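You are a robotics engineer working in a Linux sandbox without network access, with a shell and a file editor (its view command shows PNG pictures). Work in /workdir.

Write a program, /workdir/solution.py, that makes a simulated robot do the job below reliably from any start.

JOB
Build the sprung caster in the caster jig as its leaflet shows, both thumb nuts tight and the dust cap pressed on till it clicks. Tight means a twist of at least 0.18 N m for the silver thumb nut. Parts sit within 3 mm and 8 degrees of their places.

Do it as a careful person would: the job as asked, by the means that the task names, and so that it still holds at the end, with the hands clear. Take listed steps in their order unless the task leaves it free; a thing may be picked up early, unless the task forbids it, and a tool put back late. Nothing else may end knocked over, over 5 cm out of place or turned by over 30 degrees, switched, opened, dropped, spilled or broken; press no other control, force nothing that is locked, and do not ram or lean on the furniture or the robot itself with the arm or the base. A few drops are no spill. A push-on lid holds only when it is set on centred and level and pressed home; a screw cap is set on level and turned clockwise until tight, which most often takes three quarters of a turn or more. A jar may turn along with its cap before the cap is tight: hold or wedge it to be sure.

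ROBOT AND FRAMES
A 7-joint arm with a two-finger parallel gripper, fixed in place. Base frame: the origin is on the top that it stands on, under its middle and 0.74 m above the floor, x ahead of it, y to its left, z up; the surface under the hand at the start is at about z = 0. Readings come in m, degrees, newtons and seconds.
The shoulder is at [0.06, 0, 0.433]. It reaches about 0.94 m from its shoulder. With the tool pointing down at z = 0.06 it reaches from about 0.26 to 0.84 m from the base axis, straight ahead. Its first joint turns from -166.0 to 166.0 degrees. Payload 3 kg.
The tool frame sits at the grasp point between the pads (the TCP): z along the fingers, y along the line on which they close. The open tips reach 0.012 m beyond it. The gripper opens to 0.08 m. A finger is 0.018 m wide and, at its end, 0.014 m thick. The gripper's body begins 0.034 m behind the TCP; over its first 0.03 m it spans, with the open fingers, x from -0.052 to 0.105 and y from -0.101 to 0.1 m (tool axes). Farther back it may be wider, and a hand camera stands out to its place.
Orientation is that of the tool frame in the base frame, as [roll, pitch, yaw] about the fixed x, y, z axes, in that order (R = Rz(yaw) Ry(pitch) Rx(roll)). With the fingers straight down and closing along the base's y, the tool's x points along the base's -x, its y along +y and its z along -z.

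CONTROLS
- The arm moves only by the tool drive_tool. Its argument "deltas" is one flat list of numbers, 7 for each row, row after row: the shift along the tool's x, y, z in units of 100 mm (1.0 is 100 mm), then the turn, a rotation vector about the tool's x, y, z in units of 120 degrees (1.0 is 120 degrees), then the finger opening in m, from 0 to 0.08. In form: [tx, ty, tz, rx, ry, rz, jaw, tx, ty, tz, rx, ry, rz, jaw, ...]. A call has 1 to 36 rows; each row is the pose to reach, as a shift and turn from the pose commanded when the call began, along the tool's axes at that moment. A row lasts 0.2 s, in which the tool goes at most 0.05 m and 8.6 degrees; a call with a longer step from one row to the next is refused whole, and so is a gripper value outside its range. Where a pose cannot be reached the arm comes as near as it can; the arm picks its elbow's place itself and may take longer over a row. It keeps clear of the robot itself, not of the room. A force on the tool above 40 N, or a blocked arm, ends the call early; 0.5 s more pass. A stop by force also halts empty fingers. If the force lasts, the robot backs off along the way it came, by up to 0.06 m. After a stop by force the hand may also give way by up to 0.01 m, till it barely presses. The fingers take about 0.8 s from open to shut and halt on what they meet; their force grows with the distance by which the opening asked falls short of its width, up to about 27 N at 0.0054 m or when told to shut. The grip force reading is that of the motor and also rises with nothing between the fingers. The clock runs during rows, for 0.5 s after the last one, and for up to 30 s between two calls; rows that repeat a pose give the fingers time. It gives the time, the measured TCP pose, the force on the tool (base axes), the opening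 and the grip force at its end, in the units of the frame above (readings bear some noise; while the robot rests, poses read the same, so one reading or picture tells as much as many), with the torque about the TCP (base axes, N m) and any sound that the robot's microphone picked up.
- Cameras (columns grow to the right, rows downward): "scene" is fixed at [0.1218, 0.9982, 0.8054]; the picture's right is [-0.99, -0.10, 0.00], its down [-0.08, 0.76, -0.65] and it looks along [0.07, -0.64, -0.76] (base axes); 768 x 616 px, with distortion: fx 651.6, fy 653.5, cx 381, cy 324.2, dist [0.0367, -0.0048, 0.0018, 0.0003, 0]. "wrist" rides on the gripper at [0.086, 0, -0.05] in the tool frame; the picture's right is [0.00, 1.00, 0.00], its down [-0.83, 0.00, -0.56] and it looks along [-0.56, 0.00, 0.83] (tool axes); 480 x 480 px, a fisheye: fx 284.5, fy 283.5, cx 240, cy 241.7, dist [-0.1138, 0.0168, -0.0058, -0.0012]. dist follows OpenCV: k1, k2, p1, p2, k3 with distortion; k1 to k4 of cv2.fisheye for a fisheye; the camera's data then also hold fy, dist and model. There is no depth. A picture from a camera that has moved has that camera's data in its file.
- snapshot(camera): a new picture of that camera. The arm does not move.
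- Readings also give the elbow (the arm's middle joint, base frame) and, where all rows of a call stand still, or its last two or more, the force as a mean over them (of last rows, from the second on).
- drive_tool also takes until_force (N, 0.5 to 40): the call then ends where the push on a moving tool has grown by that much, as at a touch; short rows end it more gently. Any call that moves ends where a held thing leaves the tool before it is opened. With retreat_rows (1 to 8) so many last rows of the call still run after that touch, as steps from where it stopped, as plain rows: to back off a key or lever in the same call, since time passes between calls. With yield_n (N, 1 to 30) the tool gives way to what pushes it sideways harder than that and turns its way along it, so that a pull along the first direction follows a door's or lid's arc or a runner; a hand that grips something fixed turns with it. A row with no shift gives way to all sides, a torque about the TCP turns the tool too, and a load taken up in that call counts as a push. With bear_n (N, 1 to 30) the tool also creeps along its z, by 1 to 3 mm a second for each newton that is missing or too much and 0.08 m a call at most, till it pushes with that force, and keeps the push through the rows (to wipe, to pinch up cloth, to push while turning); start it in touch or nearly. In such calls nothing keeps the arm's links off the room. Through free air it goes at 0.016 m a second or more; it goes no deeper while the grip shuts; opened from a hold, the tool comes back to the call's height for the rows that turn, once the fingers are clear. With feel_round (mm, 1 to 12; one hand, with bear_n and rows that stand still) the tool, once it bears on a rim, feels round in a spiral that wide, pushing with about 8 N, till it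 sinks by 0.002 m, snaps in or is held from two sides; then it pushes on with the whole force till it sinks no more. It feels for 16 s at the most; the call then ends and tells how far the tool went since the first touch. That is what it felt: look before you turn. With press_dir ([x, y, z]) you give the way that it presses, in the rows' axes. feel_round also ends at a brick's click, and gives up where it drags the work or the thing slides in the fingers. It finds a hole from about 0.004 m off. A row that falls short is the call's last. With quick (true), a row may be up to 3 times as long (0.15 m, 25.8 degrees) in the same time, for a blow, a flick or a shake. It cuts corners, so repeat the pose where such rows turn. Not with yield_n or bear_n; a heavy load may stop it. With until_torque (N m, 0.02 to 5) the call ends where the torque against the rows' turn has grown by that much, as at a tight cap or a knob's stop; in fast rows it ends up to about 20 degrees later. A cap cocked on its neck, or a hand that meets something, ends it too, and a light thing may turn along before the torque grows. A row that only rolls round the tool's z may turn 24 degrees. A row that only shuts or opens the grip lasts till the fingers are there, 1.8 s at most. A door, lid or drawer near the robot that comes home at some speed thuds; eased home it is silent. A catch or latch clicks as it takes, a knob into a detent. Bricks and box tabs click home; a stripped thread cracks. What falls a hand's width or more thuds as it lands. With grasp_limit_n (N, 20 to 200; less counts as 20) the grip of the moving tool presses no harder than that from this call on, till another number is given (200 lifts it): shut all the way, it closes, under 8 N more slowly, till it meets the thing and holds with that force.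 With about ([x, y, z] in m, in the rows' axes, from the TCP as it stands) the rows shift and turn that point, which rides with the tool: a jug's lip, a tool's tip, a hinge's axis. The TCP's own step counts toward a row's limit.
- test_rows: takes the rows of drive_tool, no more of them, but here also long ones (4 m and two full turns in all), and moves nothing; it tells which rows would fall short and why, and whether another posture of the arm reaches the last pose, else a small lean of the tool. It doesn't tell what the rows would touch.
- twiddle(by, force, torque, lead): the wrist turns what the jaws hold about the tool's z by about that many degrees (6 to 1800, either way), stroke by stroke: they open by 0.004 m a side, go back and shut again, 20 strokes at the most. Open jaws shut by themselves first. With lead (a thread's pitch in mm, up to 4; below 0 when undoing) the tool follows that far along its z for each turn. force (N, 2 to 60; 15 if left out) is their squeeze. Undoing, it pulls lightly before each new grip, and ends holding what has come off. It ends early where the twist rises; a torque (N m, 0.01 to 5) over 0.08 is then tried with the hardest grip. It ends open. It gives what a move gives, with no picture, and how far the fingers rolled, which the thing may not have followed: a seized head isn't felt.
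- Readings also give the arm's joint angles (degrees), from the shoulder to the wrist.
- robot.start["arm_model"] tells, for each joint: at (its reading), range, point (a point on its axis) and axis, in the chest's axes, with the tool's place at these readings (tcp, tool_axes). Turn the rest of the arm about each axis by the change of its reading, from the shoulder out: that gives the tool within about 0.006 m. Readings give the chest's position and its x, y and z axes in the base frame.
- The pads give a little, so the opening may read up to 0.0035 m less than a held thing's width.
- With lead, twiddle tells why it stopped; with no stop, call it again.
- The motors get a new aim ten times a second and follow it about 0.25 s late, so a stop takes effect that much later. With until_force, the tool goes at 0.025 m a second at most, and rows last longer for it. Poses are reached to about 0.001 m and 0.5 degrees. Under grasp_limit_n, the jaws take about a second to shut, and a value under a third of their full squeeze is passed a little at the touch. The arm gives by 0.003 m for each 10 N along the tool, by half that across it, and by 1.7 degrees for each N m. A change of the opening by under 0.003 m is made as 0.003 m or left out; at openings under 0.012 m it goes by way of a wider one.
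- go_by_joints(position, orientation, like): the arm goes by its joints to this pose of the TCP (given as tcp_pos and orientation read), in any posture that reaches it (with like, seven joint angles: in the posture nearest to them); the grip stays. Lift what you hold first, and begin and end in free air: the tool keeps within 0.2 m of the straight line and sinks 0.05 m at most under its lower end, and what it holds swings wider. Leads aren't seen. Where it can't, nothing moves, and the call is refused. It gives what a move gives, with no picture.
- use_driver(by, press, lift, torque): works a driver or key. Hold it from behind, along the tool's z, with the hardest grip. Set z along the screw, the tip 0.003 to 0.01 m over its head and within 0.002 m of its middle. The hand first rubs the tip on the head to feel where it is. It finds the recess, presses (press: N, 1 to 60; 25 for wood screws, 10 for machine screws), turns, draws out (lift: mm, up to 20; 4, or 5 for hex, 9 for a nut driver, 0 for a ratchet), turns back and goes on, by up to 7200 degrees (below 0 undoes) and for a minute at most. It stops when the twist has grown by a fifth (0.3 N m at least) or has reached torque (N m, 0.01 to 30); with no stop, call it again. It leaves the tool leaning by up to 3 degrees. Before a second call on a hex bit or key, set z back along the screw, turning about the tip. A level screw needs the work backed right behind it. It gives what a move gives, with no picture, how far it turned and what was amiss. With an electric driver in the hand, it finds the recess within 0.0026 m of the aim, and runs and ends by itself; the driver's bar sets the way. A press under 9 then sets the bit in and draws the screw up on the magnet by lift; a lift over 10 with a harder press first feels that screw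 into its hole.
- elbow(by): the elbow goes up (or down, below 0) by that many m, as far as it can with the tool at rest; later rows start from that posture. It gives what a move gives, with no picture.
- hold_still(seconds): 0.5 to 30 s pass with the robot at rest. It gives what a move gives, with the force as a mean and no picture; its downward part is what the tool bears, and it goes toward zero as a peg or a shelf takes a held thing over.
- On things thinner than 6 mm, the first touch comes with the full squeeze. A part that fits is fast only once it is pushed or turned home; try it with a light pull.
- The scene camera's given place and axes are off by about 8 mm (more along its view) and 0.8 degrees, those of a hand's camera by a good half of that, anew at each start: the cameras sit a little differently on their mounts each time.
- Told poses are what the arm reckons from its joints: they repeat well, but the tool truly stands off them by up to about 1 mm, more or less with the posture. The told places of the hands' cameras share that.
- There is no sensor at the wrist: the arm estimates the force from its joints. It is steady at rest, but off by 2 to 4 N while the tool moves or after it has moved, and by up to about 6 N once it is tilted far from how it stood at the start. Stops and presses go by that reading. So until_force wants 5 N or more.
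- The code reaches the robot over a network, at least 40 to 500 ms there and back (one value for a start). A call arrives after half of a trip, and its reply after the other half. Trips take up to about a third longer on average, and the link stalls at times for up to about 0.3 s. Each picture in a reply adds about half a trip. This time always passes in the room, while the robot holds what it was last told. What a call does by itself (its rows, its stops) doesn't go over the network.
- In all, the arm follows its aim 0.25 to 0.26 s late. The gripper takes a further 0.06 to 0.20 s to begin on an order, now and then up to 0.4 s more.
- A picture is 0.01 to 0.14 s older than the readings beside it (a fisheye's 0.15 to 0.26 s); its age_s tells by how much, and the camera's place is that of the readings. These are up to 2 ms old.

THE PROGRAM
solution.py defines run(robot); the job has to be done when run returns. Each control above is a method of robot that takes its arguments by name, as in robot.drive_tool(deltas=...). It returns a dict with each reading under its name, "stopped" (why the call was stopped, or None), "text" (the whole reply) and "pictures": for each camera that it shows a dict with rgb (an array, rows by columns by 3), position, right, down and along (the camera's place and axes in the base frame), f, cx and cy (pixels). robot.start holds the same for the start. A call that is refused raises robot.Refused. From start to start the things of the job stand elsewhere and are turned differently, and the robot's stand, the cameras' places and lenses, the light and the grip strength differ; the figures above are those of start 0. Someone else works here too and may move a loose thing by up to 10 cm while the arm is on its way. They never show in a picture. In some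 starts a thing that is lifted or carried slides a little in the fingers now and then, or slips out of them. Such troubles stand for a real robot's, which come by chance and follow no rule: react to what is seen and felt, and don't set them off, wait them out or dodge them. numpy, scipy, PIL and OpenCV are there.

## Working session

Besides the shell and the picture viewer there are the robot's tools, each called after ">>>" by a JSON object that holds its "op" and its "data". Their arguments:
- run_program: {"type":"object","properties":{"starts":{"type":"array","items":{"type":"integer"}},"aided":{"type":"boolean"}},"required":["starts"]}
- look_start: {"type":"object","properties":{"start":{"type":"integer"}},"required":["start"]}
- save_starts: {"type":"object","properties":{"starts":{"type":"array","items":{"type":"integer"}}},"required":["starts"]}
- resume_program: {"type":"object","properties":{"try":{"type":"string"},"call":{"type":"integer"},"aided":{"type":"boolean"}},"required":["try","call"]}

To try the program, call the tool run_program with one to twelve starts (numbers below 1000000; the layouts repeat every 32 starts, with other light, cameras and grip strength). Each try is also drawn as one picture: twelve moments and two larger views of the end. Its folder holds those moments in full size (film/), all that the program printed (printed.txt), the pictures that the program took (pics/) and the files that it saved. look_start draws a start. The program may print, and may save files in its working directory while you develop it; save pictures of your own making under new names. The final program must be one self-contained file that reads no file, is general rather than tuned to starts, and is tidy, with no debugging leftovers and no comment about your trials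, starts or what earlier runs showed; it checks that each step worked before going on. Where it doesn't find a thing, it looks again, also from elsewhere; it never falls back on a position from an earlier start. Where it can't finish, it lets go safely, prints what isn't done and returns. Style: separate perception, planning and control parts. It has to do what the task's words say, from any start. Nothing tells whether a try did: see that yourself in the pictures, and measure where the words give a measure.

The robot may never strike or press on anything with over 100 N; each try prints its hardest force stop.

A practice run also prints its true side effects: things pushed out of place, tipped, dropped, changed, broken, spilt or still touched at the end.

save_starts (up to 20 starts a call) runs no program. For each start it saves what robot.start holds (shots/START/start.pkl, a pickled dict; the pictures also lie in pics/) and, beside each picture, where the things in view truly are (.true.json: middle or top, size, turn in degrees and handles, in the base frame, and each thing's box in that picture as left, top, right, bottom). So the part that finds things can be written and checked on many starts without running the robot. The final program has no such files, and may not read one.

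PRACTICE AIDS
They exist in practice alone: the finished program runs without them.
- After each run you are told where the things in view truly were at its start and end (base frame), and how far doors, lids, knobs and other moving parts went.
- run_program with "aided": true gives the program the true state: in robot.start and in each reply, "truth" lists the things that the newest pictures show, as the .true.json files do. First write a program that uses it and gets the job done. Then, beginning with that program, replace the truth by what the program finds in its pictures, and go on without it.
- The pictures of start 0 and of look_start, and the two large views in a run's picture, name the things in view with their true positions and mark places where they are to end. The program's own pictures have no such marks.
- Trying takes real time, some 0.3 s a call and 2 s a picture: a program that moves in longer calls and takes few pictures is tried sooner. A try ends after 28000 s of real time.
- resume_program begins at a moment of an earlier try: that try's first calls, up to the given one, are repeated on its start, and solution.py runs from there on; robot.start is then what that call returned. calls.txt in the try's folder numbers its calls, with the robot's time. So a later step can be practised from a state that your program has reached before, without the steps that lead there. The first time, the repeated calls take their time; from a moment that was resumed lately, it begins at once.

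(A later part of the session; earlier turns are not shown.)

```bash
cd /workdir; cat src/85_handler.py src/90_job.py
```

```text
# =============================================================================
# Control: handling the parts
# =============================================================================

class Handler:
    """Takes parts, sets them down, puts them into their seats and fastens them."""

    THREAD_PITCH, TIGHT_TORQUE = 1.25, 0.2

    def __init__(self, rig):
        self.rig, self.arm = rig, rig.arm
        self.grip, self.support = None, 0.0
        self.target, self.short = None, 0.0

    def _move(self, target, speed, **options):
        """A move that has to go through."""
        stop = self.arm.move(target, speed, **options)
        if stop:
            raise Setback(f"the hand was held up: {stop}")

    def _rise(self):
        arm = self.arm
        way = way_in(arm.aim)
        arm.move(moved(arm.aim, way * 0.02), 0.04)
        arm.move(moved(arm.aim, way * (HOVER - 0.02)), rest=2)

    def _descend(self, tool, gently):
        """Bring the open fingers down to this pose; a light touch just before it does no harm."""
        arm, way = self.arm, way_in(tool)
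        self._move(moved(tool, way * 0.03), 0.1, rest=1)
        rows = line(arm.aim, moved(tool, way * 0.008), 0.025)
        stop = arm.drive(rows + line(rows[-1], tool, 0.006 if gently else 0.02) + [tool] * 2, until_force=10)
        if stop and distance(arm.tool[:3, 3], tool[:3, 3]) > 0.0025:
            raise Setback(f"the hand was held up: {stop}")

    def _close(self, grip):
        if abs(self.arm.grip(0) - grip.width) > 0.004:
            raise Setback(f"the fingers closed to {self.arm.width / MM:.1f} mm instead of {grip.width / MM:.1f}")

    def _open_and_rise(self, opening):
        self.arm.grip(opening)
        self._rise()

    def _check_hold(self):
        """Make sure that the part is still between the fingers."""
        rig = self.rig
        if self.arm.width < self.grip.width - 0.006:
            thing, rig.held = rig.held, None
            rig.bench.lose(thing, self.arm.tool[:3, 3])
            raise Setback(f"the {thing.kind} has slipped out of the fingers")

    def _follow(self, thing, views):
        views.append(self.rig.bench.focus(self.rig.snap(), thing.middle))
        if not track(thing, views):
            thing.steady = False
            raise Setback(f"the {thing.kind} is not where it was")

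    def grasp(self, thing, grip, views):
        """Close the fingers on the part. Tells whether the hand could get to it at all."""
        rig, arm, tool = self.rig, self.arm, thing.pose @ grip.tool
        self.grip, arm.jaw = grip, grip.wide
        if not rig.travel(moved(tool, way_in(tool) * HOVER), onward=[tool]):
            return False
        self._follow(thing, views)
        tool = pose((thing.pose @ grip.tool)[:3, 3], tool[:3, :3]) if grip.style == "rough" else thing.pose @ grip.tool
        try:
            self._descend(tool, gently=grip.style == "rough")
            self._follow(thing, views)
            self._close(grip)
        except Setback:
            thing.steady = False
            thing.failed_grips.append(tool)
            self._open_and_rise(grip.wide)
            raise
        in_hand = inverse(arm.tool) @ thing.pose
        centred = shift(y=-apply(in_hand, grip.tool[:3, 3])[1]) @ in_hand
        rig.held, view = thing, rig.bench.focus(rig.snap(), thing.middle)
        rig.in_hand, self.support = track_in_hand(thing.shape, view, centred, (1, 1, 0.1, 0.5, 0.3, 1.5))
        return True

    def lift(self):
        thing = self.rig.held
        self.rig.bench.empty_holders.add(thing.holder)
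        thing.holder, thing.failed_grips = None, []
        self._rise()
        self._check_hold()

    def release(self):
        """Let go and draw the hand clear, with the wrist turned well back from its stops."""
        rig, arm = self.rig, self.arm
        rig.held.pose, rig.held = arm.tool @ rig.in_hand, None
        self._open_and_rise(self.grip.loose)
        wrist = np.degrees(arm.joints[6])
        if not -185 < wrist < 95:
            rig.travel(arm.aim @ turn("z", np.clip(wrist, -150, 60) - wrist))

    def _look_at_load(self):
        """Take a picture and renew from it how the part sits in the fingers."""
        rig = self.rig
        self._check_hold()
        view, shape = rig.snap(), rig.held.shape
        rig.in_hand, support = track_in_hand(shape, view, rig.in_hand, (0.3, 0.3, 1.5, 0.3, 0.7, 0.3))
        if support < 0.75 * self.support:
            slid, support_if_slid = slid_in_hand(shape, view, rig.in_hand)
            rig.in_hand = slid if support_if_slid > support + 0.15 else rig.in_hand
        return view.behind(shape, view.tool @ rig.in_hand)

    def park(self, goals):
        """Stand the part on the bench, at the first of the goals that the hand can get to."""
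        rig, arm = self.rig, self.arm

        def tool(height):
            return moved(target @ inverse(rig.in_hand), height * UP)

        for target, short in goals[:8]:
            if rig.travel(tool(HOVER), onward=[tool(short)]):
                self._look_at_load()
                self._move(tool(0.006), 0.06, rest=1)
                arm.move(tool(short or -0.002), 0.004, until_force=6)
                self._check_hold()
                rig.held.steady = False
                return self.release()
        raise Setback("there is no way to a free place")

    def haul(self, board, haul):
        """Pull a board along by its peg or rail. Tells whether the hand could get to that at all."""
        rig, arm, tool = self.rig, self.arm, board.pose @ haul.grip.tool
        way = [moved(tool, step) for step in haul.shifts]
        arm.jaw = haul.grip.wide
        if not rig.travel(moved(tool, way_in(tool) * HOVER), onward=way):
            return False
        rig.bench.hauled_from.setdefault(board.kind, board.pose)
        try:
            self._descend(tool, gently=True)
            self._close(haul.grip)
            arm.drive([row for a, b in zip(way, way[1:]) for row in line(a, b, 0.02)] + way[-1:] * 2, until_force=15)
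            rig.bench.move_board(board, haul.motions[np.argmin(distance(haul.shifts, (arm.tool - tool)[:3, 3]))])
        finally:
            self._open_and_rise(haul.grip.wide)
        return True

    def _seat_tool(self, seat, gap):
        """The tool's pose with the part that far out of its seat."""
        home, way = self.rig.bench.home(seat)
        return moved(home @ self.target @ inverse(self.rig.in_hand), way * gap)

    def _gap(self, seat):
        home, way = self.rig.bench.home(seat)
        return float((self.arm.tool @ self.rig.in_hand - home)[:3, 3] @ way)

    def _line_up(self, seat, goals):
        """Bring the part in front of its seat, and measure both from there."""
        rig = self.rig
        for self.target, self.short in goals[:8]:
            if rig.travel(self._seat_tool(seat, seat.lead + 0.012), onward=[self._seat_tool(seat, self.short)]):
                view = self._look_at_load()
                if seat.host != "crown":
                    track_assembly(rig.bench, view, seat)
                return self._move(self._seat_tool(seat, seat.lead + 0.002), 0.03, rest=1)
        raise Setback(f"there is no way to the {seat.name}'s seat")

    def push(self, seat):
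        """Slide the part in, slowly wherever it may touch. Tells whether it got as far as it should."""
        bottom = self.short or seat.bottom
        legs = [(seat.lead - 0.005, 0.004), (bottom + 0.004, 0.01), (bottom - (0.001 if self.short else seat.play), 0.003)]
        for gap, speed in legs:
            if gap < self._gap(seat) and self.arm.move(self._seat_tool(seat, gap), speed, until_force=seat.force):
                break
        self._check_hold()
        return self._gap(seat) < bottom + 0.003

    def _feel(self, seat):
        """With the part resting on a rim, feel round for the way in. Tells whether the part sank; it then counts as lined up."""
        rig, arm, before = self.rig, self.arm, self._gap(seat)
        arm.drive([arm.aim] * 3, bear_n=8, feel_round=3, press_dir=(-rig.bench.home(seat)[1] @ arm.aim[:3, :3]).tolist())
        if self._gap(seat) > before - 0.002:
            return False
        rig.in_hand = inverse(arm.tool) @ self._seat_tool(seat, self._gap(seat)) @ rig.in_hand
        return True

    def insert(self, seat, goals):
        for _ in range(3):
            self._line_up(seat, goals)
            if self.push(seat) or (self._feel(seat) and self.push(seat)):
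                return
            self.arm.move(self._seat_tool(seat, seat.lead + 0.012), 0.03)
        raise Setback(f"the {seat.name} jams")

    def _tighten(self):
        """Turn the nut slowly with the hardest grip. Returns the twist that it stands up to, which falls away as the fingers open."""
        arm = self.arm
        arm.jaw, wrist = arm.width, np.degrees(arm.joints[6])
        arm.move(arm.aim @ turn("z", min(wrist, 50) - wrist))
        arm.grip(0)
        arm.drive([arm.aim @ turn("z", a) for a in range(2, 31, 2)], until_torque=0.45)
        strained = arm.twisting
        arm.grip(self.grip.loose)
        return abs(strained - arm.twisting)

    def screw(self):
        """Run the nut down and tighten it. Tells whether it is tight."""
        arm = self.arm
        for _ in range(6):
            before = arm.tool[2, 3]
            arm.act("twiddle", by=720, force=25, torque=0.22, lead=self.THREAD_PITCH)
            if (arm.reading["stopped"] or before - arm.tool[2, 3] < 0.001) and self._tighten() > self.TIGHT_TORQUE:
                return True
        return False

    def press(self, seat):
        """Press the cap on, harder and harder. Tells whether it clicked."""
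        arm = self.arm
        for force in (14, 20, 28):
            arm.move(self._seat_tool(seat, self._gap(seat) - 0.01), 0.004, until_force=force)
            if arm.clicked:
                return True
        return False

    def put_down(self, seat):
        """Set down whatever the hand still holds."""
        rig = self.rig
        if rig.held is not None:
            self._check_hold()
            self.park(GripPlanner(self.arm.kinematics, rig.bench, rig.held, seat).resting_places(self.grip))

    def let_go_here(self):
        """As a last resort, lower the held part until it rests on something and let go."""
        arm = self.arm
        room = self.rig.obstacles().headroom(arm.aim, self.rig.opening, BARE, self.rig.load())[0]
        arm.move(moved(arm.aim, -UP * max(room - 0.01, 0)), 0.025, until_force=6)
        arm.move(moved(arm.aim, -UP * 0.015), 0.004, until_force=6)
        self.release()


# =============================================================================
# The job
# =============================================================================

class Job:
    """Builds the caster, seat after seat."""

    def __init__(self, robot):
        self.rig = Rig(robot)
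        self.kinematics = self.rig.arm.kinematics
        self.scout, self.handler = Scout(self.rig), Handler(self.rig)

    @property
    def bench(self):
        return self.rig.bench

    def _planner(self, thing):
        seat = next(seat for seat in self.bench.open_seats() if seat.kind == thing.kind)
        return GripPlanner(self.kinematics, self.bench, thing, seat)

    def _pick_up(self, thing, views, plans):
        """Lift the part by the first of the plans that the arm can follow. Returns that plan, or None."""
        for plan in islice(plans, 6):
            thing.pose = plan.where
            if self.handler.grasp(thing, plan.grip, views):
                self.handler.lift()
                return plan
        return None

    def _park(self, thing, views, plans):
        plan = self._pick_up(thing, views, plans)
        if plan is not None:
            self.handler.park(plan.goals)
        return plan is not None

    def _put_aside(self, thing):
        """Move a part that isn't needed yet to a free place. Tells whether that was done."""
        views = self.scout.inspect(thing)
        planner = self._planner(thing)
        return bool(views) and (self._park(thing, views, planner.by_parking()) or self._park(thing, views, planner.by_rough_grip()))

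    def _haul(self, board, hauls):
        if not any(self.handler.haul(board, haul) for haul in hauls[:40:5]):
            return False
        self.scout.inspect_board(board)
        return True

    def _make_way(self, thing, views):
        """Do one thing toward getting at a part that no proper grip can reach."""
        board = self.bench.board_under(thing)
        if board is not None and self._haul(board, HaulPlanner(self.kinematics, self.bench, board).uncovering(thing)):
            return
        if self._park(thing, views, self._planner(thing).by_rough_grip()):
            return
        if not any(self._put_aside(other) for other in self.bench.parts_near(thing.middle, 0.25) if other is not thing):
            raise Setback(f"the hand can't get at the {thing.kind}")

    def _fasten(self, seat):
        if seat.kind == "nut":
            return self.handler.screw()
        return self.handler.press(seat) if seat.kind == "cap" else True

    def _fit(self, thing, seat, plan):
        """Put the held part into its seat and see that it is home; grip it and try again if it is not."""
        self.rig.arm.clicked = False
        self.handler.insert(seat, plan.goals)
        for _ in range(3):
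            fast = self._fasten(seat)
            self.handler.release()
            gap, views = self.scout.check(thing, seat)
            if fast and gap < 0.002:
                thing.seat = seat
                return
            thing.pose = thing.pose @ self.handler.target
            if self.handler.short or not self.handler.grasp(thing, plan.grip, views):
                break
            self.handler.push(seat)
        raise Setback(f"the {seat.name} doesn't go home")

    def fill(self, seat):
        for _ in range(12):
            try:
                self.handler.put_down(seat)
                if seat.host == "crown":
                    self.scout.inspect_host(seat)
                thing, views = self.scout.locate(seat.kind)
                planner = self._planner(thing)
                plan = self._pick_up(thing, views, planner.direct())
                if plan is not None:
                    return self._fit(thing, seat, plan)
                if not self._park(thing, views, planner.by_parking()):
                    self._make_way(thing, views)
            except Setback as setback:
                print(f"{seat.name}: {setback}")
        raise Setback(f"the {seat.name} could not be fitted")

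    def clear_jig(self):
        """Move away the parts beside the jig that the growing caster would shut in."""
        for thing in self.bench.parts_near(self.bench.jig[:3, 3], 0.2):
            last_seat = [seat for seat in SEATS if seat.kind == thing.kind][-1]
            later = GripPlanner(self.kinematics, self.bench.foreseen(last_seat), thing, last_seat)
            try:
                if later.difficulty > self._planner(thing).difficulty + 2.5:
                    self._put_aside(thing)
            except Setback as setback:
                print(f"{thing.kind}: {setback}")
                self.handler.put_down(last_seat)

    def put_boards_back(self):
        """Return the boards that were pulled far out of their places. Tells whether none is left so."""
        for _ in range(4):
            planners = [HaulPlanner(self.kinematics, self.bench, b) for b in self.bench.boards() if b.kind in self.bench.hauled_from]
            astray = [planner for planner in planners if planner.is_astray]
            if not astray:
                return True
            try:
                self._haul(astray[0].board, astray[0].returning())
            except Setback as setback:
                print(f"{astray[0].board.kind}: {setback}")
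                self.scout.survey()
        return False

    def build(self):
        self.scout.find_jig()
        self.scout.survey()
        self.clear_jig()
        for seat in SEATS:
            self.fill(seat)
            boards_back = self.put_boards_back()
        if not boards_back:
            raise Setback("a kitting board is still out of its place")

    def stand_down(self):
        """Leave the hand empty and well above the bench."""
        arm = self.rig.arm
        try:
            if self.rig.held is not None:
                self.handler.put_down(self._planner(self.rig.held).seat)
        except Setback:
            if self.rig.held is not None:
                self.handler.let_go_here()
        arm.move(moved(arm.aim, UP * max(0.22 - arm.aim[2, 3], 0)), rest=2)


def run(robot):
    job = Job(robot)
    try:
        job.build()
        print("The caster is built.")
    except (Setback, robot.Refused) as reason:
        left = SEATS if job.bench is None else job.bench.open_seats()
        print(f"Not finished: {reason}. Not fitted: {', '.join(seat.name for seat in left) or 'nothing'}.")
    finally:
        job.stand_down()
```

```bash
cd /workdir; cat src/70_arm.py src/75_rig.py src/80_scout.py src/45_seats.py src/44_tracking.py
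```

```text
# =============================================================================
# Control: moving the arm and the gripper
# =============================================================================

class Setback(Exception):
    """A step didn't work, but may be tried again."""


class Arm:
    """The robot's controls in terms of poses in the base frame."""

    MAX_ROWS = 36

    def __init__(self, robot):
        self.robot = robot
        self.kinematics = Kinematics(robot.start)
        self.clicked = False
        self._note(robot.start)
        self.aim = self.tool
        self.jaw = float(np.clip(self.width, 0, 0.08))

    def _note(self, reading):
        self.reading = reading
        self.tool = measured_pose(reading)
        self.width = reading["gripper_width"]
        self.force = np.array(reading["wrist_force"])
        self.twisting = float(self.tool[:3, 2] @ reading["moment"])
        self.joints = np.radians(reading["joint angles"])
        self.clicked |= any(sound in str(reading.get("heard")) for sound in ("snap", "click"))
        return reading

    def act(self, control, **arguments):
        """Call a control that moves the arm by itself."""
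        reading = self._note(getattr(self.robot, control)(**arguments))
        self.aim = self.tool
        return reading

    def picture(self, camera):
        return self.robot.snapshot(camera=camera)["pictures"][camera]

    def _deltas(self, path):
        deltas, turned = [], np.zeros(3)
        for step in (inverse(self.aim) @ p for p in path):
            short_way = rotation_vector(step)
            turned = min((short_way, short_way - 360 * unit(short_way)), key=lambda way: distance(way, turned))
            deltas += [*(step[:3, 3] * 10), *(turned / 120), self.jaw]
        return [float(value) for value in deltas]

    def drive(self, path, **options):
        """Go through these poses, one a row. Returns why the arm stopped early, or None."""
        for first in range(0, len(path), self.MAX_ROWS):
            rows = path[first:first + self.MAX_ROWS]
            reading = self._note(self.robot.drive_tool(deltas=self._deltas(rows), **options))
            gap = inverse(rows[-1]) @ self.tool
            astray = np.linalg.norm(gap[:3, 3]) > 0.012 or np.linalg.norm(rotation_vector(gap)) > 4
            if reading["stopped"] or astray or "bear_n" in options:
                self.aim = self.tool
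                return reading["stopped"] or ("fell short" if astray and "bear_n" not in options else None)
            self.aim = rows[-1]
        return None

    def can_drive(self, path):
        """Ask the robot whether it would get through these poses."""
        picked = np.unique(np.linspace(0, len(path) - 1, min(len(path), 30)).round().astype(int))
        try:
            reply = self.robot.test_rows(deltas=self._deltas([path[k] for k in picked]))
        except self.robot.Refused:
            return True
        return "would fall short" not in reply["text"]

    def change_posture(self, joints):
        """Take up these joint angles, which leave the tool where it is."""
        try:
            self.act("go_by_joints", position=list(self.reading["tcp_pos"]), orientation=list(self.reading["orientation"]),
                     like=np.degrees(joints).tolist())
        except self.robot.Refused:
            self.act("elbow", by=0.3)

    def move(self, target, speed=0.15, rest=0, **options):
        return self.drive(line(self.aim, target, speed) + [target] * rest, **options)

    def grip(self, opening, **options):
        """Set the fingers' opening and wait for them."""
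        self.jaw = float(np.clip(opening, 0, 0.08))
        self.drive([self.aim] * 3, **options)
        return self.width


class Rig:
    """The arm with its cameras, moving about the bench without touching anything."""

    def __init__(self, robot):
        self.arm = Arm(robot)
        self.router = Router(self.arm.kinematics)
        self.correction = np.eye(4)
        self.bench = None
        self.held, self.in_hand = None, None

    @property
    def opening(self):
        return max(self.arm.jaw, self.arm.width)

    def obstacles(self):
        return Obstacles(self.bench, (self.held,))

    def headroom(self, tools):
        return self.obstacles().headroom(tools, self.opening, WIDE, self.load())

    def load(self):
        return None if self.held is None else apply(self.in_hand, self.held.shape.points)

    def snap(self):
        """A picture from where the hand is."""
        view = hand_view(self.arm.picture("wrist"), self.arm.tool, self.arm.width, self.correction)
        if self.bench is not None:
            view.blockers += self.bench.blockers()
        return view

    def _straighten(self, may_rise):
        """Bring the elbow and the wrist back to their plain posture if they have wandered. Tells whether it did."""
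        arm, kinematics = self.arm, self.arm.kinematics
        for rise in (0, 0.04, 0.08, 0.14) if may_rise else (0,):
            plain = kinematics.solve(moved(arm.aim, rise * UP))[0]
            if not (np.abs(plain - arm.joints)[[2, 4]] > np.radians([15, 30] if may_rise else [25, 50])).any():
                continue
            swaying = kinematics.chain(np.linspace(arm.joints, kinematics.solve(arm.aim)[0] if rise else plain, 9))[0]
            if np.isfinite(swaying).all() and self.headroom(moved(swaying, rise * UP)).min() > 0.01:
                if rise:
                    arm.move(moved(arm.aim, rise * UP), rest=1)
                arm.change_posture(plain)
                return True
        return False

    def travel(self, goal, onward=()):
        """Go to the goal, if there is a clear way from which the arm could also go onward. Tells whether it went."""
        arm = self.arm
        if self.held is None:
            self._straighten(may_rise=False)
        for last_try in (False, True):
            paths = list(islice(self.router.routes(self.obstacles(), arm.aim, goal, self.opening, self.load()), 3))
            for path in paths:
                if arm.can_drive(path + list(onward)):
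                    stop = arm.drive(path + [goal] * 2)
                    if stop:
                        raise Setback(f"the arm stopped on its way: {stop}")
                    return True
            if last_try or not paths or not self._straighten(may_rise=True):
                return False

    def look(self, point, facing=None, range_=0.17, slant=10.0):
        """A picture of the point from the best place that the hand can get to."""
        facing = heading(-self.arm.aim[:3, 0]) if facing is None else facing
        for tool in self.router.viewpoints(self.obstacles(), point, facing, range_, slant, self.opening)[:10]:
            if self.travel(tool):
                return self.snap()
        raise Setback("there is no place to look from")

    def sweep(self, points, range_):
        """Pictures, one after the other, that between them show nearly all of these points."""
        enough = 0.01 * len(points)
        while len(points) > enough:
            lookouts = self.router.lookouts(self.obstacles(), self.arm.aim, points, range_, self.opening)
            seen = next((seen for tool, seen in lookouts[:10] if seen.sum() > enough / 2 and self.travel(tool)), None)
            if seen is None:
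                return
            points = points[~seen]
            yield self.snap()

    def calibrate(self):
        """Look at the jig from several sides, to learn its pose and how the hand's camera sits. Tells whether that worked."""
        top = apply(self.bench.jig, [0, 0, JIG_TOP * MM])
        bearing = self.arm.kinematics.bearing(top)
        views = []
        for twist, pitch, slant, range_ in ((0, 0, 20, 0.2), (-70, -15, 40, 0.19), (-70, 25, 0, 0.17), (0, 25, 10, 0.16),
                                            (20, -15, 45, 0.2), (80, 20, 5, 0.17), (120, 0, 25, 0.18)):
            tool = looking_at(top, bearing + twist, pitch, slant, range_)
            if self.headroom(tool)[0] > 0 and self.travel(tool):
                views.append(self.snap())
        if len(views) < 4:
            return False
        correction, jig, support = calibrate(views, self.bench.jig)
        if support > 0.5:
            self.correction, self.bench.jig = correction, jig
        return support > 0.5


# =============================================================================
# Control: looking for things
# =============================================================================

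class Scout:
    """Finds things with the cameras and keeps the record of the bench up to date."""

    WHOLE_BENCH = (-0.46, 0.6, BENCH_FRONT, 0.3)

    def __init__(self, rig):
        self.rig = rig

    def _spot_jig(self):
        """The jig's pose from the better of the two cameras' pictures, or None."""
        found = []
        for view in (View(self.rig.arm.picture("scene")), self.rig.snap()):
            where, support = find_jig(view, pose(view.at_height(view.centre, 0)), 0.35, 180)
            top = view.at_height(view.project(apply(where, UP * JIG_TOP * MM)), JIG_TOP * MM)
            found.append((support, shift(*top[:2]) @ turn("z", heading(where[:3, 0]))))
        support, where = max(found, key=lambda f: f[0])
        return where if support > 0.4 else None

    def find_jig(self):
        """Find and measure the jig; if it doesn't show, draw the hand back and look other ways."""
        rig, arm = self.rig, self.rig.arm
        bearing = arm.kinematics.bearing(arm.tool[:3, 3])
        aloft = arm.kinematics.shoulder * [1, 1, 0] + apply(turn("z", bearing), [0.33, 0, 0.38])
        for twist in (None, 0, 70, -70, 130):
            if twist is not None:
                arm.move(pose(arm.aim[:3, 3] * [1, 1, 0] + aloft * UP, arm.aim[:3, :3]))
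                arm.move(hand_pose(aloft, bearing + twist), rest=2)
            jig = self._spot_jig()
            if jig is not None:
                rig.bench = Bench(jig)
                if rig.calibrate():
                    return
        raise Setback("the jig can't be found")

    def survey(self):
        bench = self.rig.bench
        views = list(self.rig.sweep(bench.spots(WORK_AREA), 0.33))
        if views:
            take_stock(bench, views)

    def inspect(self, thing):
        """Close pictures that bear the part out, with its pose renewed from them, or None."""
        rig, bench = self.rig, self.rig.bench
        view, board = rig.look(thing.middle), bench.board_under(thing)
        if board is not None:
            track_board(bench, view, board)
        middle = thing.middle
        views = [bench.focus(view, middle)]
        if thing.steady and track(thing, views, 16):
            return views
        facing = heading(-rig.arm.aim[:3, 0]) + (-80 if rig.arm.kinematics.twist(rig.arm.aim) > 30 else 80)
        views.append(bench.focus(rig.look(middle, facing, 0.15, 35), middle))
        found = [Sighting(bench, views, thing.kind, thing.pose), examine(bench, views, thing.kind, middle)]
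        sighting = max(filter(None, found), key=lambda s: s.merit)
        if sighting.merit < 0.5:
            return None
        thing.pose, thing.steady = sighting.pose, sighting.flat
        return views

    def inspect_board(self, board):
        if not track_board(self.rig.bench, self.rig.look(board.middle, range_=0.22), board):
            self.survey()

    def inspect_host(self, seat):
        """Measure the seat from above."""
        bench = self.rig.bench
        track_assembly(bench, self.rig.look(bench.home(seat)[0][:3, 3], range_=0.15), seat)

    def search(self, kind):
        """Look for the missing parts of this kind: round the place where one was last seen, then farther afield."""
        bench = self.rig.bench
        nearby = [(bench.area_round(bench.last_seen[kind], 0.15), 0.22)] if kind in bench.last_seen else []
        for area, range_ in nearby + [(WORK_AREA, 0.25), (self.WHOLE_BENCH, 0.33)]:
            views = list(self.rig.sweep(bench.spots(area), range_))
            for sighting in sightings(bench, views, kind, area) if views else []:
                thing = Thing(kind, sighting.pose, steady=False)
                if self.inspect(thing):
                    bench.things.append(thing)
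                if bench.missing(kind) <= 0:
                    return

    def locate(self, kind):
        """A loose part of this kind, freshly seen from close by, and the pictures of it."""
        bench = self.rig.bench
        for attempt in range(4):
            if bench.missing(kind) > 0:
                self.search(kind)
            if not bench.loose(kind):
                break
            thing = min(bench.loose(kind), key=lambda t: distance(t.middle, bench.jig[:3, 3]))
            views = self.inspect(thing)
            if views:
                return thing, views
            if attempt == 0:
                self.survey()
            else:
                bench.lose(thing, thing.middle)
        raise Setback(f"no {kind} can be found")

    def check(self, thing, seat):
        """How far the part that was just let go stands out of its seat, and the pictures that show it."""
        rig, bench = self.rig, self.rig.bench
        middle = apply(bench.home(seat)[0], thing.shape.middle)
        thing.pose, views = bench.home(seat)[0], []
        for attempt in range(3):
            if attempt:
                view = rig.look(middle, heading(-rig.arm.aim[:3, 0]) + 90, 0.15, 35)
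            else:
                view = rig.look(middle, range_=0.15) if seat.host == "crown" else rig.snap()
                track_assembly(bench, view.behind(thing.shape, thing.pose), seat)
            views.append(bench.focus(view, middle))
            gap, where, support = gap_in_seat(bench, views, seat)
            if support > 0.45 and (gap < 0.002 or attempt):
                thing.pose, thing.steady = where, gap < 0.002
                return gap, views
        bench.lose(thing, middle)
        raise Setback(f"the {seat.name} doesn't show in its seat")


# =============================================================================
# The leaflet: which part goes where, in which order
# =============================================================================

class Seat:
    """A part's place on the thing that takes it.

    The part comes in against the direction "way" (in the host's axes), first meets its stud "lead" mm
    before it is home, and may be let go up to "drop" mm short, to slide down by itself. A push of
    "force" newtons brings it to "bottom" mm from home, while the host may give by "play" mm.
    """

    def __init__(self, name, kind, host, place, lead, drop=0.0, way=UP, bottom=0.0, play=2.0, force=8.0):
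        self.name, self.kind, self.host, self.way = name, kind, host, np.array(way, float)
        self.place = pose(np.array(place) * MM) @ (np.eye(4) if self.way[2] else ALONG_X)
        self.lead, self.drop, self.bottom, self.play, self.force = lead * MM, drop * MM, bottom * MM, play * MM, force


SEATS = [
    Seat("studded leg", "studded leg", "jig", (-31.1, -1.4, JIG_TOP), 9),
    Seat("lower spacer", "spacer", "studded leg", (*AXLE, 10), 57, 40),
    Seat("lower bearing", "bearing", "studded leg", (*AXLE, 17.5), 49, 35),
    Seat("crush tube", "tube", "studded leg", (*AXLE, 26), 42, 25),
    Seat("wheel", "wheel", "studded leg", (*AXLE, 26), 52),
    Seat("upper bearing", "bearing", "studded leg", (*AXLE, 34.5), 32, 10),
    Seat("upper spacer", "spacer", "studded leg", (*AXLE, 42), 25, 12),
    Seat("crown", "crown", "studded leg", (*PIVOT, 6), 57),
    Seat("bumper", "bumper", "studded leg", (*PIN, 25.5), 46.5, 15),
    Seat("plain leg", "plain leg", "studded leg", (*AXLE, 46), 17),
    Seat("axle nut", "nut", "studded leg", (*AXLE, 60), 11, bottom=7),
    Seat("pivot nut", "nut", "studded leg", (*PIVOT, 60), 11, bottom=7),
    Seat("barrel", "barrel", "crown", (61, 0, STEM_HEIGHT), 46, way=(1, 0, 0), play=4, force=14),
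    Seat("dust cap", "cap", "crown", (88, 0, STEM_HEIGHT), 10, way=(1, 0, 0), bottom=3, play=3),
]


# =============================================================================
# Perception: following parts whose pose is roughly known
# =============================================================================

def support_for(shape, view, where):
    """How well one picture bears out the shape in just this pose."""
    return fit(shape, [view], where, (0.5,) * 6, (2,), slack=0.2)[1]


def track(thing, views, reach=0):
    """Refine a loose part's pose, which may be that many pixels out. Tells whether the newest picture allows it to be there."""
    shape, view = thing.shape, views[-1]
    if edges_in_view(shape, view, inverse(view.pose) @ thing.pose)[3].sum() < 12:
        return not reach
    spread = (5, 5, 0.7, 0.5, 0.5, 4) if thing.steady else (4, 4, 2, 3, 3, 4)
    guesses = [(thing.pose, (3, 2, 2)), (best_shift(shape, view, thing.pose, reach or 6)[1], (5, 4, 3, 2, 2))]
    found = [fit(shape, views, guess, spread, reaches, slack=0.3)[0] for guess, reaches in guesses]
    supports = [support_for(shape, view, where) for where in found]
    if max(supports) < 0.4:
        return False
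    thing.pose = found[int(supports[1] > supports[0] + 0.03)]
    return True


def track_together(things, view, spread, reach):
    """Renew the poses of things that move as one and may be that many pixels out. Tells whether the picture bears them out."""
    whole, base = Shape(), things[0].pose
    for thing in things:
        whole.add(thing.shape, inverse(base) @ thing.pose)
    near = fit(whole, [view], base, spread, (4, 3, 2, 2), slack=0.3)
    far = fit(whole, [view], best_shift(whole, view, base, reach)[1], spread, (6, 4, 3, 2, 2), slack=0.3)
    where, support = far if far[1] > near[1] + 0.03 else near
    for thing in things if support > 0.4 else ():
        thing.pose = where @ inverse(base) @ thing.pose
    return support > 0.4


def track_board(bench, view, board):
    return track_together([board] + bench.riders(board), view, (5, 5, 0, 0, 0, 3), 16)


def track_assembly(bench, view, seat):
    """Renew the pose of what carries this seat: the leg has some play in the jig, and the crown on its stud."""
    parts = sorted(bench.fitted(), key=lambda thing: SEATS.index(thing.seat))
    if parts:
        track_together(parts, view, (2, 2, 0.1, 0.1, 0.1, 2), 8)
    if seat.host == "crown":
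        on_crown = [thing for thing in parts if "crown" in (thing.kind, thing.seat.host)]
        view.blockers += [(thing.shape, thing.pose) for thing in parts if thing not in on_crown]
        track_together(on_crown, view, (0.5, 0.5, 0.1, 0.1, 0.1, 2), 2)


def track_in_hand(shape, view, in_hand, spread):
    """A held part's pose in the tool's frame, and the support for it."""
    where, support = fit(shape, [view], view.tool @ in_hand, spread, (5, 4, 3, 2, 2), view.tool, 0.3)
    return inverse(view.tool) @ where, support


def slid_in_hand(shape, view, in_hand):
    """The likeliest pose in the tool's frame of a part that may have slid or tipped between the pads, and the support for it."""
    guesses = [shift(x, 0, z) @ turn("y", tip) @ in_hand
               for x in (0, -0.003, 0.003) for z in (0, 0.003, 0.006, 0.01) for tip in (0, -8, 8)]
    guesses.sort(key=lambda guess: -best_shift(shape, view, view.tool @ guess, 2)[0])
    return max((track_in_hand(shape, view, guess, (1.5, 0.3, 2, 0.3, 5, 0.3)) for guess in guesses[:5]), key=lambda f: f[1])


def gap_in_seat(bench, views, seat):
    """How far a part stands out of this seat, its pose, and the support for that."""
    home, way = bench.home(seat)
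    axes, found = frame((0, 0, 0), way), []
    for gap in np.arange(0, seat.lead + 0.003, 0.003):
        where, support = fit(SHAPES[seat.kind], views, pose(way * gap) @ home, (0.4, 0.4, 1.5, 0.3, 0.3, 2), (3, 2, 2), axes, 0.2)
        found.append((support + 0.05 * (gap == 0), where))
    support, where = max(found, key=lambda f: f[0])
    return float((where - home)[:3, 3] @ way), where, support
```

```bash
cd /workdir; cat src/40_bench.py src/42_finding.py
```

```text
# =============================================================================
# What is known about the bench
# =============================================================================

class Thing:
    """A thing on the bench. It is "steady" when it is known to rest squarely, on the floor or in its holder."""

    def __init__(self, kind, where, steady=True, holder=None):
        self.kind, self.pose, self.steady, self.holder = kind, where, steady, holder
        self.shape = SHAPES[kind]
        self.seat = None
        self.failed_grips = []

    @property
    def middle(self):
        return apply(self.pose, self.shape.middle)


class Bench:
    """The jig, the furniture round it and the things found so far."""

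    def __init__(self, jig):
        self.jig = jig
        self.things = []
        self.colour = None
        self.empty_holders = set()
        self.last_seen = {}
        self.hauled_from = {}

    def loose(self, kind):
        return [t for t in self.things if t.kind == kind and t.seat is None]

    def fitted(self):
        return [t for t in self.things if t.seat is not None]

    def open_seats(self):
        return [seat for seat in SEATS if all(t.seat is not seat for t in self.things)]

    def missing(self, kind):
        """How many parts of this kind are still needed but not known to lie anywhere."""
        return sum(seat.kind == kind for seat in self.open_seats()) - len(self.loose(kind))

    def lose(self, thing, point):
        """Strike a part off the record, to be looked for round that point."""
        self.things.remove(thing)
        self.empty_holders.add(thing.holder)
        self.last_seen[thing.kind] = point

    def move_board(self, board, motion):
        for thing in self.riders(board) + [board]:
            thing.pose = motion @ thing.pose

    def pose_of(self, name):
        """The pose of the jig or of the part in the named seat; while that seat is empty, the pose that it will have."""
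        if name == "jig":
            return self.jig
        seat = next(seat for seat in SEATS if seat.name == name)
        return next((t.pose for t in self.things if t.seat is seat), self.home(seat)[0])

    def home(self, seat):
        """The pose of a part in this seat, and the direction from which it comes in."""
        host = self.pose_of(seat.host)
        return host @ seat.place, host[:3, :3] @ seat.way

    def boards(self):
        return [t for t in self.things if t.kind in KIT]

    def riders(self, board):
        """The parts that lie on this board."""
        size = board.shape.points.max(0)[:2]
        parts = [t for t in self.things if t.seat is None and t.kind not in (*KIT, "leaflet")]
        return [t for t in parts if (np.abs(apply(inverse(board.pose), t.middle)[:2]) < size).all()]

    def board_under(self, thing):
        return next((board for board in self.boards() if thing in self.riders(board)), None)

    def parts_near(self, point, reach):
        """The parts within reach of the point that lie about outside the boards' holders, the nearest first."""
        parts = [t for t in self.things if t.seat is None and t.holder is None and t.kind not in (*KIT, "leaflet")]
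        return sorted((t for t in parts if distance(t.middle, point) < reach), key=lambda t: distance(t.middle, point))

    def foreseen(self, seat):
        """The bench as it will be when it is this seat's turn."""
        future = Bench(self.jig)
        used_up = {s.kind for s in SEATS} - {s.kind for s in SEATS[SEATS.index(seat):]}
        future.things = [t for t in self.things if t.seat is not None or t.kind not in used_up]
        for earlier in SEATS[len(self.fitted()):SEATS.index(seat)]:
            part = Thing(earlier.kind, future.home(earlier)[0])
            part.seat = earlier
            future.things.append(part)
        return future

    def leaflet_poses(self):
        """Where the leaflet stands or, while it hasn't been seen, the foremost places where it might."""
        guesses = [self.jig @ shift(x, 0.3) @ turn("z", a) for x in (-0.03, 0.12) for a in (-12, 12)]
        return [t.pose for t in self.loose("leaflet")] or guesses

    def floor(self, places):
        """The height of the bench, a board or the jig under these places."""
        places = np.asarray(places, float)
        height = np.zeros(places.shape[:-1])
        for shape, where in [(b.shape, b.pose) for b in self.boards()] + [(SHAPES["jig"], self.jig)]:
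            size = shape.bodies[0][1].max(0)
            local = (places[..., :2] - where[:2, 3]) @ where[:2, :2]
            height = np.where((np.abs(local) <= size[:2]).all(-1), size[2], height)
        return height

    def within(self, area, points):
        x, y, _ = np.moveaxis(apply(inverse(self.jig), points), -1, 0)
        return (area[0] < x) & (x < area[1]) & (area[2] < y) & (y < area[3])

    def spots(self, area, spacing=0.025):
        """Points on the floor all over an area of the jig's frame (x0, x1, y0, y1), but for those under furniture."""
        x0, x1, y0, y1 = area
        grid = np.stack(np.meshgrid(np.arange(x0, x1, spacing), np.arange(max(y0, BENCH_FRONT), y1, spacing), [0]), -1)
        points = apply(self.jig, grid.reshape(-1, 3))
        points[:, 2] = self.floor(points) + 0.005
        for shape, where in self.blockers():
            local = apply(inverse(where), points)
            points = points[~shape.hides(local, 100 * UP, -0.005)]
        return points

    def area_round(self, point, half_size):
        x, y, _ = apply(inverse(self.jig), point)
        return x - half_size, x + half_size, y - half_size, y + half_size

    def focus(self, view, point):
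        """The view, for use on what lies at this point: from now on the things round that count as blockers."""
        near = [(t.shape, t.pose) for t in self.things if t.kind != "leaflet"] + [(SHAPES["jig"], self.jig)]
        near = [(shape, where) for shape, where in near if distance(apply(where, shape.middle), point) < shape.radius + 0.1]
        view.blockers += [(shape, where) for shape, where in near if not shape.contains(apply(inverse(where), point))]
        return view

    def scenery(self):
        """The shape and pose of all that is known, and whether parts may lie on top of it."""
        things = [(t.shape, t.pose, t.kind in KIT) for t in self.things]
        return things + [(SHAPES["jig"], self.jig, True), (FIXTURE_SHAPE, self.jig, False), (STAND_SHAPE, np.eye(4), False)]

    def solids(self, without=()):
        """The shape and pose of all that may be touched, and by how much it may be larger than it is thought to be."""
        solids = [(t.shape, t.pose, 0.0) for t in self.things if t.kind != "leaflet" and t not in without]
        solids += [(SHAPES["leaflet"], where, 0.01) for where in self.leaflet_poses()]
        return solids + [(SHAPES["jig"], self.jig, 0.0), (FIXTURE_SHAPE, self.jig, 0.002), (WALL_SHAPE, self.jig, 0.004),
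                         (STAND_SHAPE, np.eye(4), 0.004)]

    def blockers(self):
        """Large things that may stand in the way of a look."""
        leaflets = [(t.shape, t.pose) for t in self.loose("leaflet")]
        return [(FIXTURE_SHAPE, self.jig), (STAND_SHAPE, np.eye(4))] + leaflets


FIXTURE_SHAPE, WALL_SHAPE, STAND_SHAPE = block_shape(FIXTURES), block_shape(WALLS), block_shape(STAND)


class Relief:
    """A map of how high things stand on the bench, each widened by "side" and raised by "up"; what hangs above the ceiling is left out."""

    CORNER, CELLS = np.array([-750, -800, 0]) * MM, np.array([1400, 1350])

    def __init__(self, jig, solids, side=0.0, up=0.0, ceiling=np.inf):
        self.from_base = pose(-self.CORNER) @ inverse(jig)
        self.height = np.full(self.CELLS, up, np.float32)
        for shape, where, doubt in solids:
            for window, lowest, top in self._stamps(shape, (self.from_base @ where).tobytes(), side + doubt, up + doubt):
                if lowest < ceiling:
                    np.maximum(self.height[window], top, out=self.height[window])

    @staticmethod
    @lru_cache(200)
    def _stamps(shape, packed_pose, side, up):
        """For each of the shape's bodies: the cells under it, how low it reaches and its height over those cells."""
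        stamps = []
        for planes, corners in Shape().add(shape, np.frombuffer(packed_pose).reshape(4, 4)).bodies:
            limits = np.array([corners[:, :2].min(0) - side, corners[:, :2].max(0) + side + MM]) / MM
            window = tuple(slice(*ends) for ends in np.clip(limits.astype(int), 0, Relief.CELLS).T)
            x, y = ((ticks + 0.5) * MM for ticks in np.ogrid[window])
            top, bottom = np.full((x.size, y.size), np.inf), -np.inf
            for a, b, c, offset in planes:
                level = offset + np.hypot(side * np.hypot(a, b), up * c) - a * x - b * y
                if c > -1e-4:
                    top = np.minimum(top, level / max(c, 1e-4))
                else:
                    bottom = np.maximum(bottom, level / c)
            stamps.append((window, corners[:, 2].min(), np.where(top >= bottom, top, 0).astype(np.float32)))
        return stamps

    def _height_at(self, x, y):
        column, row = (np.clip((v / MM).astype(np.int32), 0, count - 1) for v, count in zip((x, y), self.CELLS))
        return self.height.take(column * self.CELLS[1] + row)

    def under(self, points):
        """The height under each point."""
        x, y, _ = np.moveaxis(apply(self.from_base, points), -1, 0)
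        return self._height_at(x, y)

    def headroom(self, poses, points):
        """For each pose of a body that is given by points, how far it could sink before it touched something."""
        maps = (self.from_base @ np.reshape(poses, (-1, 4, 4)))[:, :3].astype(np.float32)
        points = np.vstack([points.T, np.ones(len(points))]).astype(np.float32)
        room = np.empty(len(maps))
        for first in range(0, len(maps), 50):
            x, y, z = np.moveaxis(maps[first:first + 50] @ points, 1, 0)
            room[first:first + 50] = (z - self._height_at(x, y)).min(1)
        return room


# =============================================================================
# Perception: finding the boards, the leaflet and the parts
# =============================================================================

# A hue is (log red / green, log blue / green), reckoned from that of the bare bench.
HUES = {"bench": (0, 0), "grey": (0.14, -0.11), "wood": (0.29, -0.37), "red": (0.65, -0.15),
        "yellow": (0.33, -0.75), "green": (-0.35, -0.4)}
COLOUR_OF = {"studded leg": "red", "plain leg": "red", "wheel": "yellow", "spacer": "yellow", "bumper": "green"}
WORK_AREA = (-0.46, 0.46, -0.25, 0.28)


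def bench_colour(bench, views):
    points = bench.spots(WORK_AREA)
    return np.median(np.vstack([sample(view.rgb, view.project(points[view.sees(points)])) for view in views]), 0)


@lru_cache(16)
def tones(bench, view):
    """For each pixel two numbers for the hue and one for the brightness, and the index of the nearest of the hues."""
    log = np.log((cv2.GaussianBlur(view.rgb.astype(np.float32), (0, 0), 1.0) + 6) / (bench.colour + 6)).astype(np.float32)
    tone = np.dstack([log[..., 0] - log[..., 1], log[..., 2] - log[..., 1], log.mean(2)])
    return tone, np.argmin([((tone[..., :2] - hue) ** 2).sum(2) for hue in HUES.values()], 0)


def coloured(bench, view, colour):
    return tones(bench, view)[1] == list(HUES).index(colour)


def find_rectangle(bench, views, masks, height, size, area, sides=(1, 1, 1, 1)):
    """The pose of a rectangle that the masks fill, and that they do not overstep at its chosen sides."""
    chart = Chart(bench.jig[:3, 3], 0.65, 0.005)
    image, allowed = chart.merge(views, [mask - 0.5 for mask in masks], height), bench.within(area, chart.points(0))
    window, half, found = Chart((0, 0), np.hypot(*size) / 2 + 0.02, chart.cell), np.array(size) / 2, []
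    for facing in heading(bench.jig[:3, 0]) + np.arange(-90, 90, 3):
        x, y, _ = np.moveaxis(apply(turn("z", -facing), window.points(0)), -1, 0)
        beyond = np.array([-x - half[0], x - half[0], -y - half[1], y - half[1]])
        inside, rim = beyond.max(0) < 0, (beyond.max(0) < 0.02) & (np.array(sides)[beyond.argmax(0)] > 0)
        template = inside / inside.sum() - (rim & ~inside) / (rim & ~inside).sum()
        _, score, _, spot = cv2.minMaxLoc(cv2.filter2D(image, -1, template), allowed.astype(np.uint8))
        found.append((score, shift(*chart.place(spot)) @ turn("z", facing)))
    return max(found, key=lambda f: f[0])[1]


def find_leaflet(bench, views):
    """The leaflet's pose, from its lower edge."""
    pale = [tones(bench, view)[0][..., 2] > 0.12 for view in views]
    pale = [mask & coloured(bench, view, "grey") for mask, view in zip(pale, views)]
    strip = find_rectangle(bench, views, pale, 0.002, (0.42, 0.03), (-0.15, 0.25, 0.15, 0.36), (1, 1, 1, 0))
    return fit(SHAPES["leaflet"], views, strip @ shift(y=0.0965 - 0.015), (15, 10, 0, 0, 0, 3), (12, 8, 6, 4, 3))


def find_board(bench, views, kind):
    """A kitting board's pose and the support for it."""
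    loaded = Shape().add(SHAPES[kind], np.eye(4))
    for k, (part, place) in enumerate(KIT[kind]):
        if (kind, k) not in bench.empty_holders:
            loaded.add(SHAPES[part], place)
    wood = [coloured(bench, view, "wood") for view in views]
    for other in bench.boards():
        if other.kind != kind:
            wood = [mask > view.silhouette(other.shape, other.pose) for mask, view in zip(wood, views)]
    rough = find_rectangle(bench, views, wood, 0.01, np.ptp(SHAPES[kind].points, axis=0)[:2], (-0.42, 0.42, -0.25, 0.25))
    rough, _ = fit(SHAPES[kind], views, rough, (8, 8, 0, 0, 0, 3), (8, 6, 4))
    return max((fit(loaded, views, rough @ turn("z", a), (3, 3, 0, 0, 0, 1), (3, 2)) for a in (0, 180)), key=lambda f: f[1])


@lru_cache(None)
def resting_ups(kind):
    """The directions, in its own axes, that can point up while a part that is not round lies on a flat floor."""
    normals, heights = hull_faces(kind)
    ups = []
    for up in (settled(kind, -normal) for normal in normals[np.argsort(heights)]):
        if all(angle_between(up, other) > 30 for other in ups):
            ups.append(up)
    return ups


@lru_cache(None)
def attitudes(kind):
    """Turns that cover the ways in which the part may lie, also propped on the edge of something."""
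    if kind in ROUND:
        rings = [(0, 1), (25, 6), (48, 10), (70, 12), (90, 16), (110, 12), (132, 10), (155, 6), (180, 1)]
        rings = rings[:5] if kind in END_FOR_END else rings
        return [turn("z", 360 * k / count) @ turn("y", tilt) for tilt, count in rings for k in range(count)]
    return [turn("z", facing) @ turn_onto(up, UP) for up in resting_ups(kind) for facing in range(0, 360, 10)]


def set_on_floor(bench, shape, attitude, place):
    """The pose with this attitude and its middle over the place, with its lowest point on the floor there."""
    lowest = ((shape.points - shape.middle) @ attitude[2, :3]).min()
    return pose((*place[:2], bench.floor(place[:2]) - lowest), attitude[:3, :3]) @ pose(-shape.middle)


def signs_of(bench, view, kind):
    """Where the picture has this kind's colour or, if it has none to speak of, edges; known things are left out."""
    known = np.zeros_like(view.usable)
    for shape, where, is_floor in bench.scenery():
        known |= view.silhouette(shape, where, first_body=is_floor)
        if is_floor:
            index, pixel, _, _ = edges_in_view(shape, view, inverse(view.pose) @ where)
            ends = view.project(apply(where, shape.points[index, None] + shape.spans[index, None] * [[-0.5], [0.5]]))
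            cv2.polylines(known, ends.round().astype(np.int32), False, 1)
    signs = coloured(bench, view, COLOUR_OF[kind]) if kind in COLOUR_OF else np.clip(view.edge_maps().max(0) - 0.15, 0, 1)
    return signs * (cv2.dilate(known | (view.usable == 0), np.ones((7, 7))) == 0)


def likely_places(bench, views, kind, area):
    """Points at which a part of this kind may lie, the likeliest first."""
    x0, x1, y0, y1 = area
    chart = Chart(apply(bench.jig, [(x0 + x1) / 2, (y0 + y1) / 2, 0]), np.hypot(x1 - x0, y1 - y0) / 2, 0.004)
    heights = bench.floor(chart.places) + 0.01
    size = min(SHAPES[kind].radius, 0.03) / chart.cell
    merged = chart.merge(views, [signs_of(bench, view, kind) for view in views], heights)
    merged = cv2.GaussianBlur(merged * bench.within(area, chart.points(0)), (0, 0), size / 2)
    peaks = (merged == ndimage.maximum_filter(merged, int(2 * size) + 1)) & (merged > 0.08)
    return chart.points(heights)[peaks][np.argsort(-merged[peaks])]


def best_shift(shape, view, where, reach):
    """Slide the shape's outline over the picture. Returns the score and the pose, at the same height, of the best match."""
    _, pixel, normal, weight = edges_in_view(shape, view, inverse(view.pose) @ where)
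    if len(pixel) < 8:
        return 0.0, where
    maps, thin = view.edge_maps(), slice(None, None, len(pixel) // 120 + 1)
    direction = np.round(np.arctan2(normal[thin, 1], normal[thin, 0]) / (np.pi / 8)).astype(int) % 8
    steps = np.arange(-reach, reach + 1, 1 + reach // 9)
    column, row = (np.clip(np.round(pixel[thin, k, None]).astype(int) + steps, 0, maps.shape[2 - k] - 1) for k in (0, 1))
    score = np.tensordot(weight[thin], maps[direction[:, None, None], row[:, :, None], column[:, None, :]], 1) / weight[thin].sum()
    down, across = np.unravel_index(score.argmax(), score.shape)
    middle = apply(where, shape.middle)
    matched = view.at_height(view.project(middle) + (steps[across], steps[down]), middle[2])
    return float(score.max()), moved(where, matched - middle)


def colour_share(bench, views, kind, where):
    """How much of the part's silhouette has the part's colour."""
    masks = [view.silhouette(SHAPES[kind], where) & view.usable for view in views]
    colours = [COLOUR_OF[kind]] if kind in COLOUR_OF else ["grey", "bench"]
    hits = [(coloured(bench, view, colour) & mask).sum() for view, mask in zip(views, masks) for colour in colours]
    return sum(hits) / (sum(mask.sum() for mask in masks) + 1)


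def lying_flat(bench, kind, where):
    """The nearest pose in which the part rests squarely on the floor, or None if it is far from any."""
    shape, up = SHAPES[kind], where[2, :3]
    rest = settled(kind, up)
    if kind in ROUND:
        rest = apply(turn(np.cross(UP, up) + 1e-9, angle_between(rest, UP)), UP)
    flat = set_on_floor(bench, shape, where @ turn_onto(rest, up), apply(where, shape.middle))
    close = angle_between(up, rest) < 15 and distance(apply(flat, shape.middle), apply(where, shape.middle)) < 0.005
    return flat if close else None


class Sighting:
    """A pose in which the pictures show a part, how well they bear it out, and whether it rests squarely."""

    def __init__(self, bench, views, kind, guess):
        shape = SHAPES[kind]
        self.pose, self.support = fit(shape, views, guess, (6, 6, 4, 10, 10, 10), (6, 5, 4, 3, 2, 2), slack=0.2)
        flat = lying_flat(bench, kind, self.pose)
        self.flat = False
        if flat is not None:
            flat, support = fit(shape, views, flat, (4, 4, 0, 0, 0, 8), (4, 3, 2, 2), slack=0.2)
            may_be_propped = np.ptp(bench.floor(apply(flat, shape.points))) > 0
            if support > self.support * (0.95 if may_be_propped else 0.72):
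                self.pose, self.support, self.flat = flat, support, True
        self.middle = apply(self.pose, shape.middle)
        self.merit = (self.support + 0.08 * self.flat) * min(1.0, colour_share(bench, views, kind, self.pose) / 0.4)


def shows_well(view, point):
    return view.sees(point[None])[0] and angle_between(view.eye - point, UP) < 50


def match_attitudes(bench, view, kind, place):
    """The poses about that place whose outlines suit one picture best."""
    shape = SHAPES[kind]
    reach = int(np.clip(0.7 * shape.radius * view.focal[0] / distance(view.eye, place), 5, 30))
    matches = [best_shift(shape, view, set_on_floor(bench, shape, attitude, place), reach) for attitude in attitudes(kind)]
    matches = sorted(matches, key=lambda match: -match[0])[:3]
    if kind not in ROUND:
        tilts = [turn((np.cos(a), np.sin(a), 0), 7 * k) for k in (1, 2, 3) for a in np.arange(6 * k) * np.pi / 3 / k]
        middle = apply(matches[0][1], shape.middle)
        tilted = [best_shift(shape, view, turned_about(middle, tilt, matches[0][1]), reach // 2) for tilt in tilts]
        matches = matches[:2] + sorted(tilted, key=lambda match: -match[0])[:2]
    return [where for score, where in matches if score > 0.15]


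def examine(bench, views, kind, place):
    """The best sighting of a part of this kind about that place, or None."""
    views = sorted((view for view in views if shows_well(view, place)), key=lambda view: distance(view.eye, place))[:3]
    guesses = [where for view in views[:2] for where in match_attitudes(bench, view, kind, place)]
    return max((Sighting(bench, views, kind, where) for where in guesses), key=lambda s: s.merit, default=None)


def sightings(bench, views, kind, area):
    """Sightings of parts of this kind that are not on record, the most convincing first."""
    places = likely_places(bench, views, kind, area)[:bench.missing(kind) + 4]
    found = [s for s in (examine(bench, views, kind, place) for place in places) if s is not None and s.merit > 0.35]
    found.sort(key=lambda s: -s.merit)
    return [s for k, s in enumerate(found) if all(distance(s.middle, other.middle) > SHAPES[kind].radius for other in found[:k])]


def take_stock(bench, views):
    """Renew the record of all that is not yet fitted, from pictures of the whole bench."""
    bench.colour = bench_colour(bench, views)
    bench.things = bench.fitted()
    leaflet, support = find_leaflet(bench, views)
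    if support > 0.25:
        bench.things.append(Thing("leaflet", leaflet))
        for view in views:
            view.blockers.append((SHAPES["leaflet"], leaflet))
    for kind, holders in KIT.items():
        board, support = find_board(bench, views, kind)
        if support > 0.35:
            parts = [Thing(part, board @ place, holder=(kind, k)) for k, (part, place) in enumerate(holders)]
            bench.things += [Thing(kind, board)] + [part for part in parts if part.holder not in bench.empty_holders]
    for kind in sorted({seat.kind for seat in SEATS}, key=lambda kind: -SHAPES[kind].radius):
        if bench.missing(kind) > 0:
            found = [s for s in sightings(bench, views, kind, WORK_AREA) if s.merit > 0.5]
            bench.things += [Thing(kind, s.pose, steady=False) for s in found[:bench.missing(kind)]]
```

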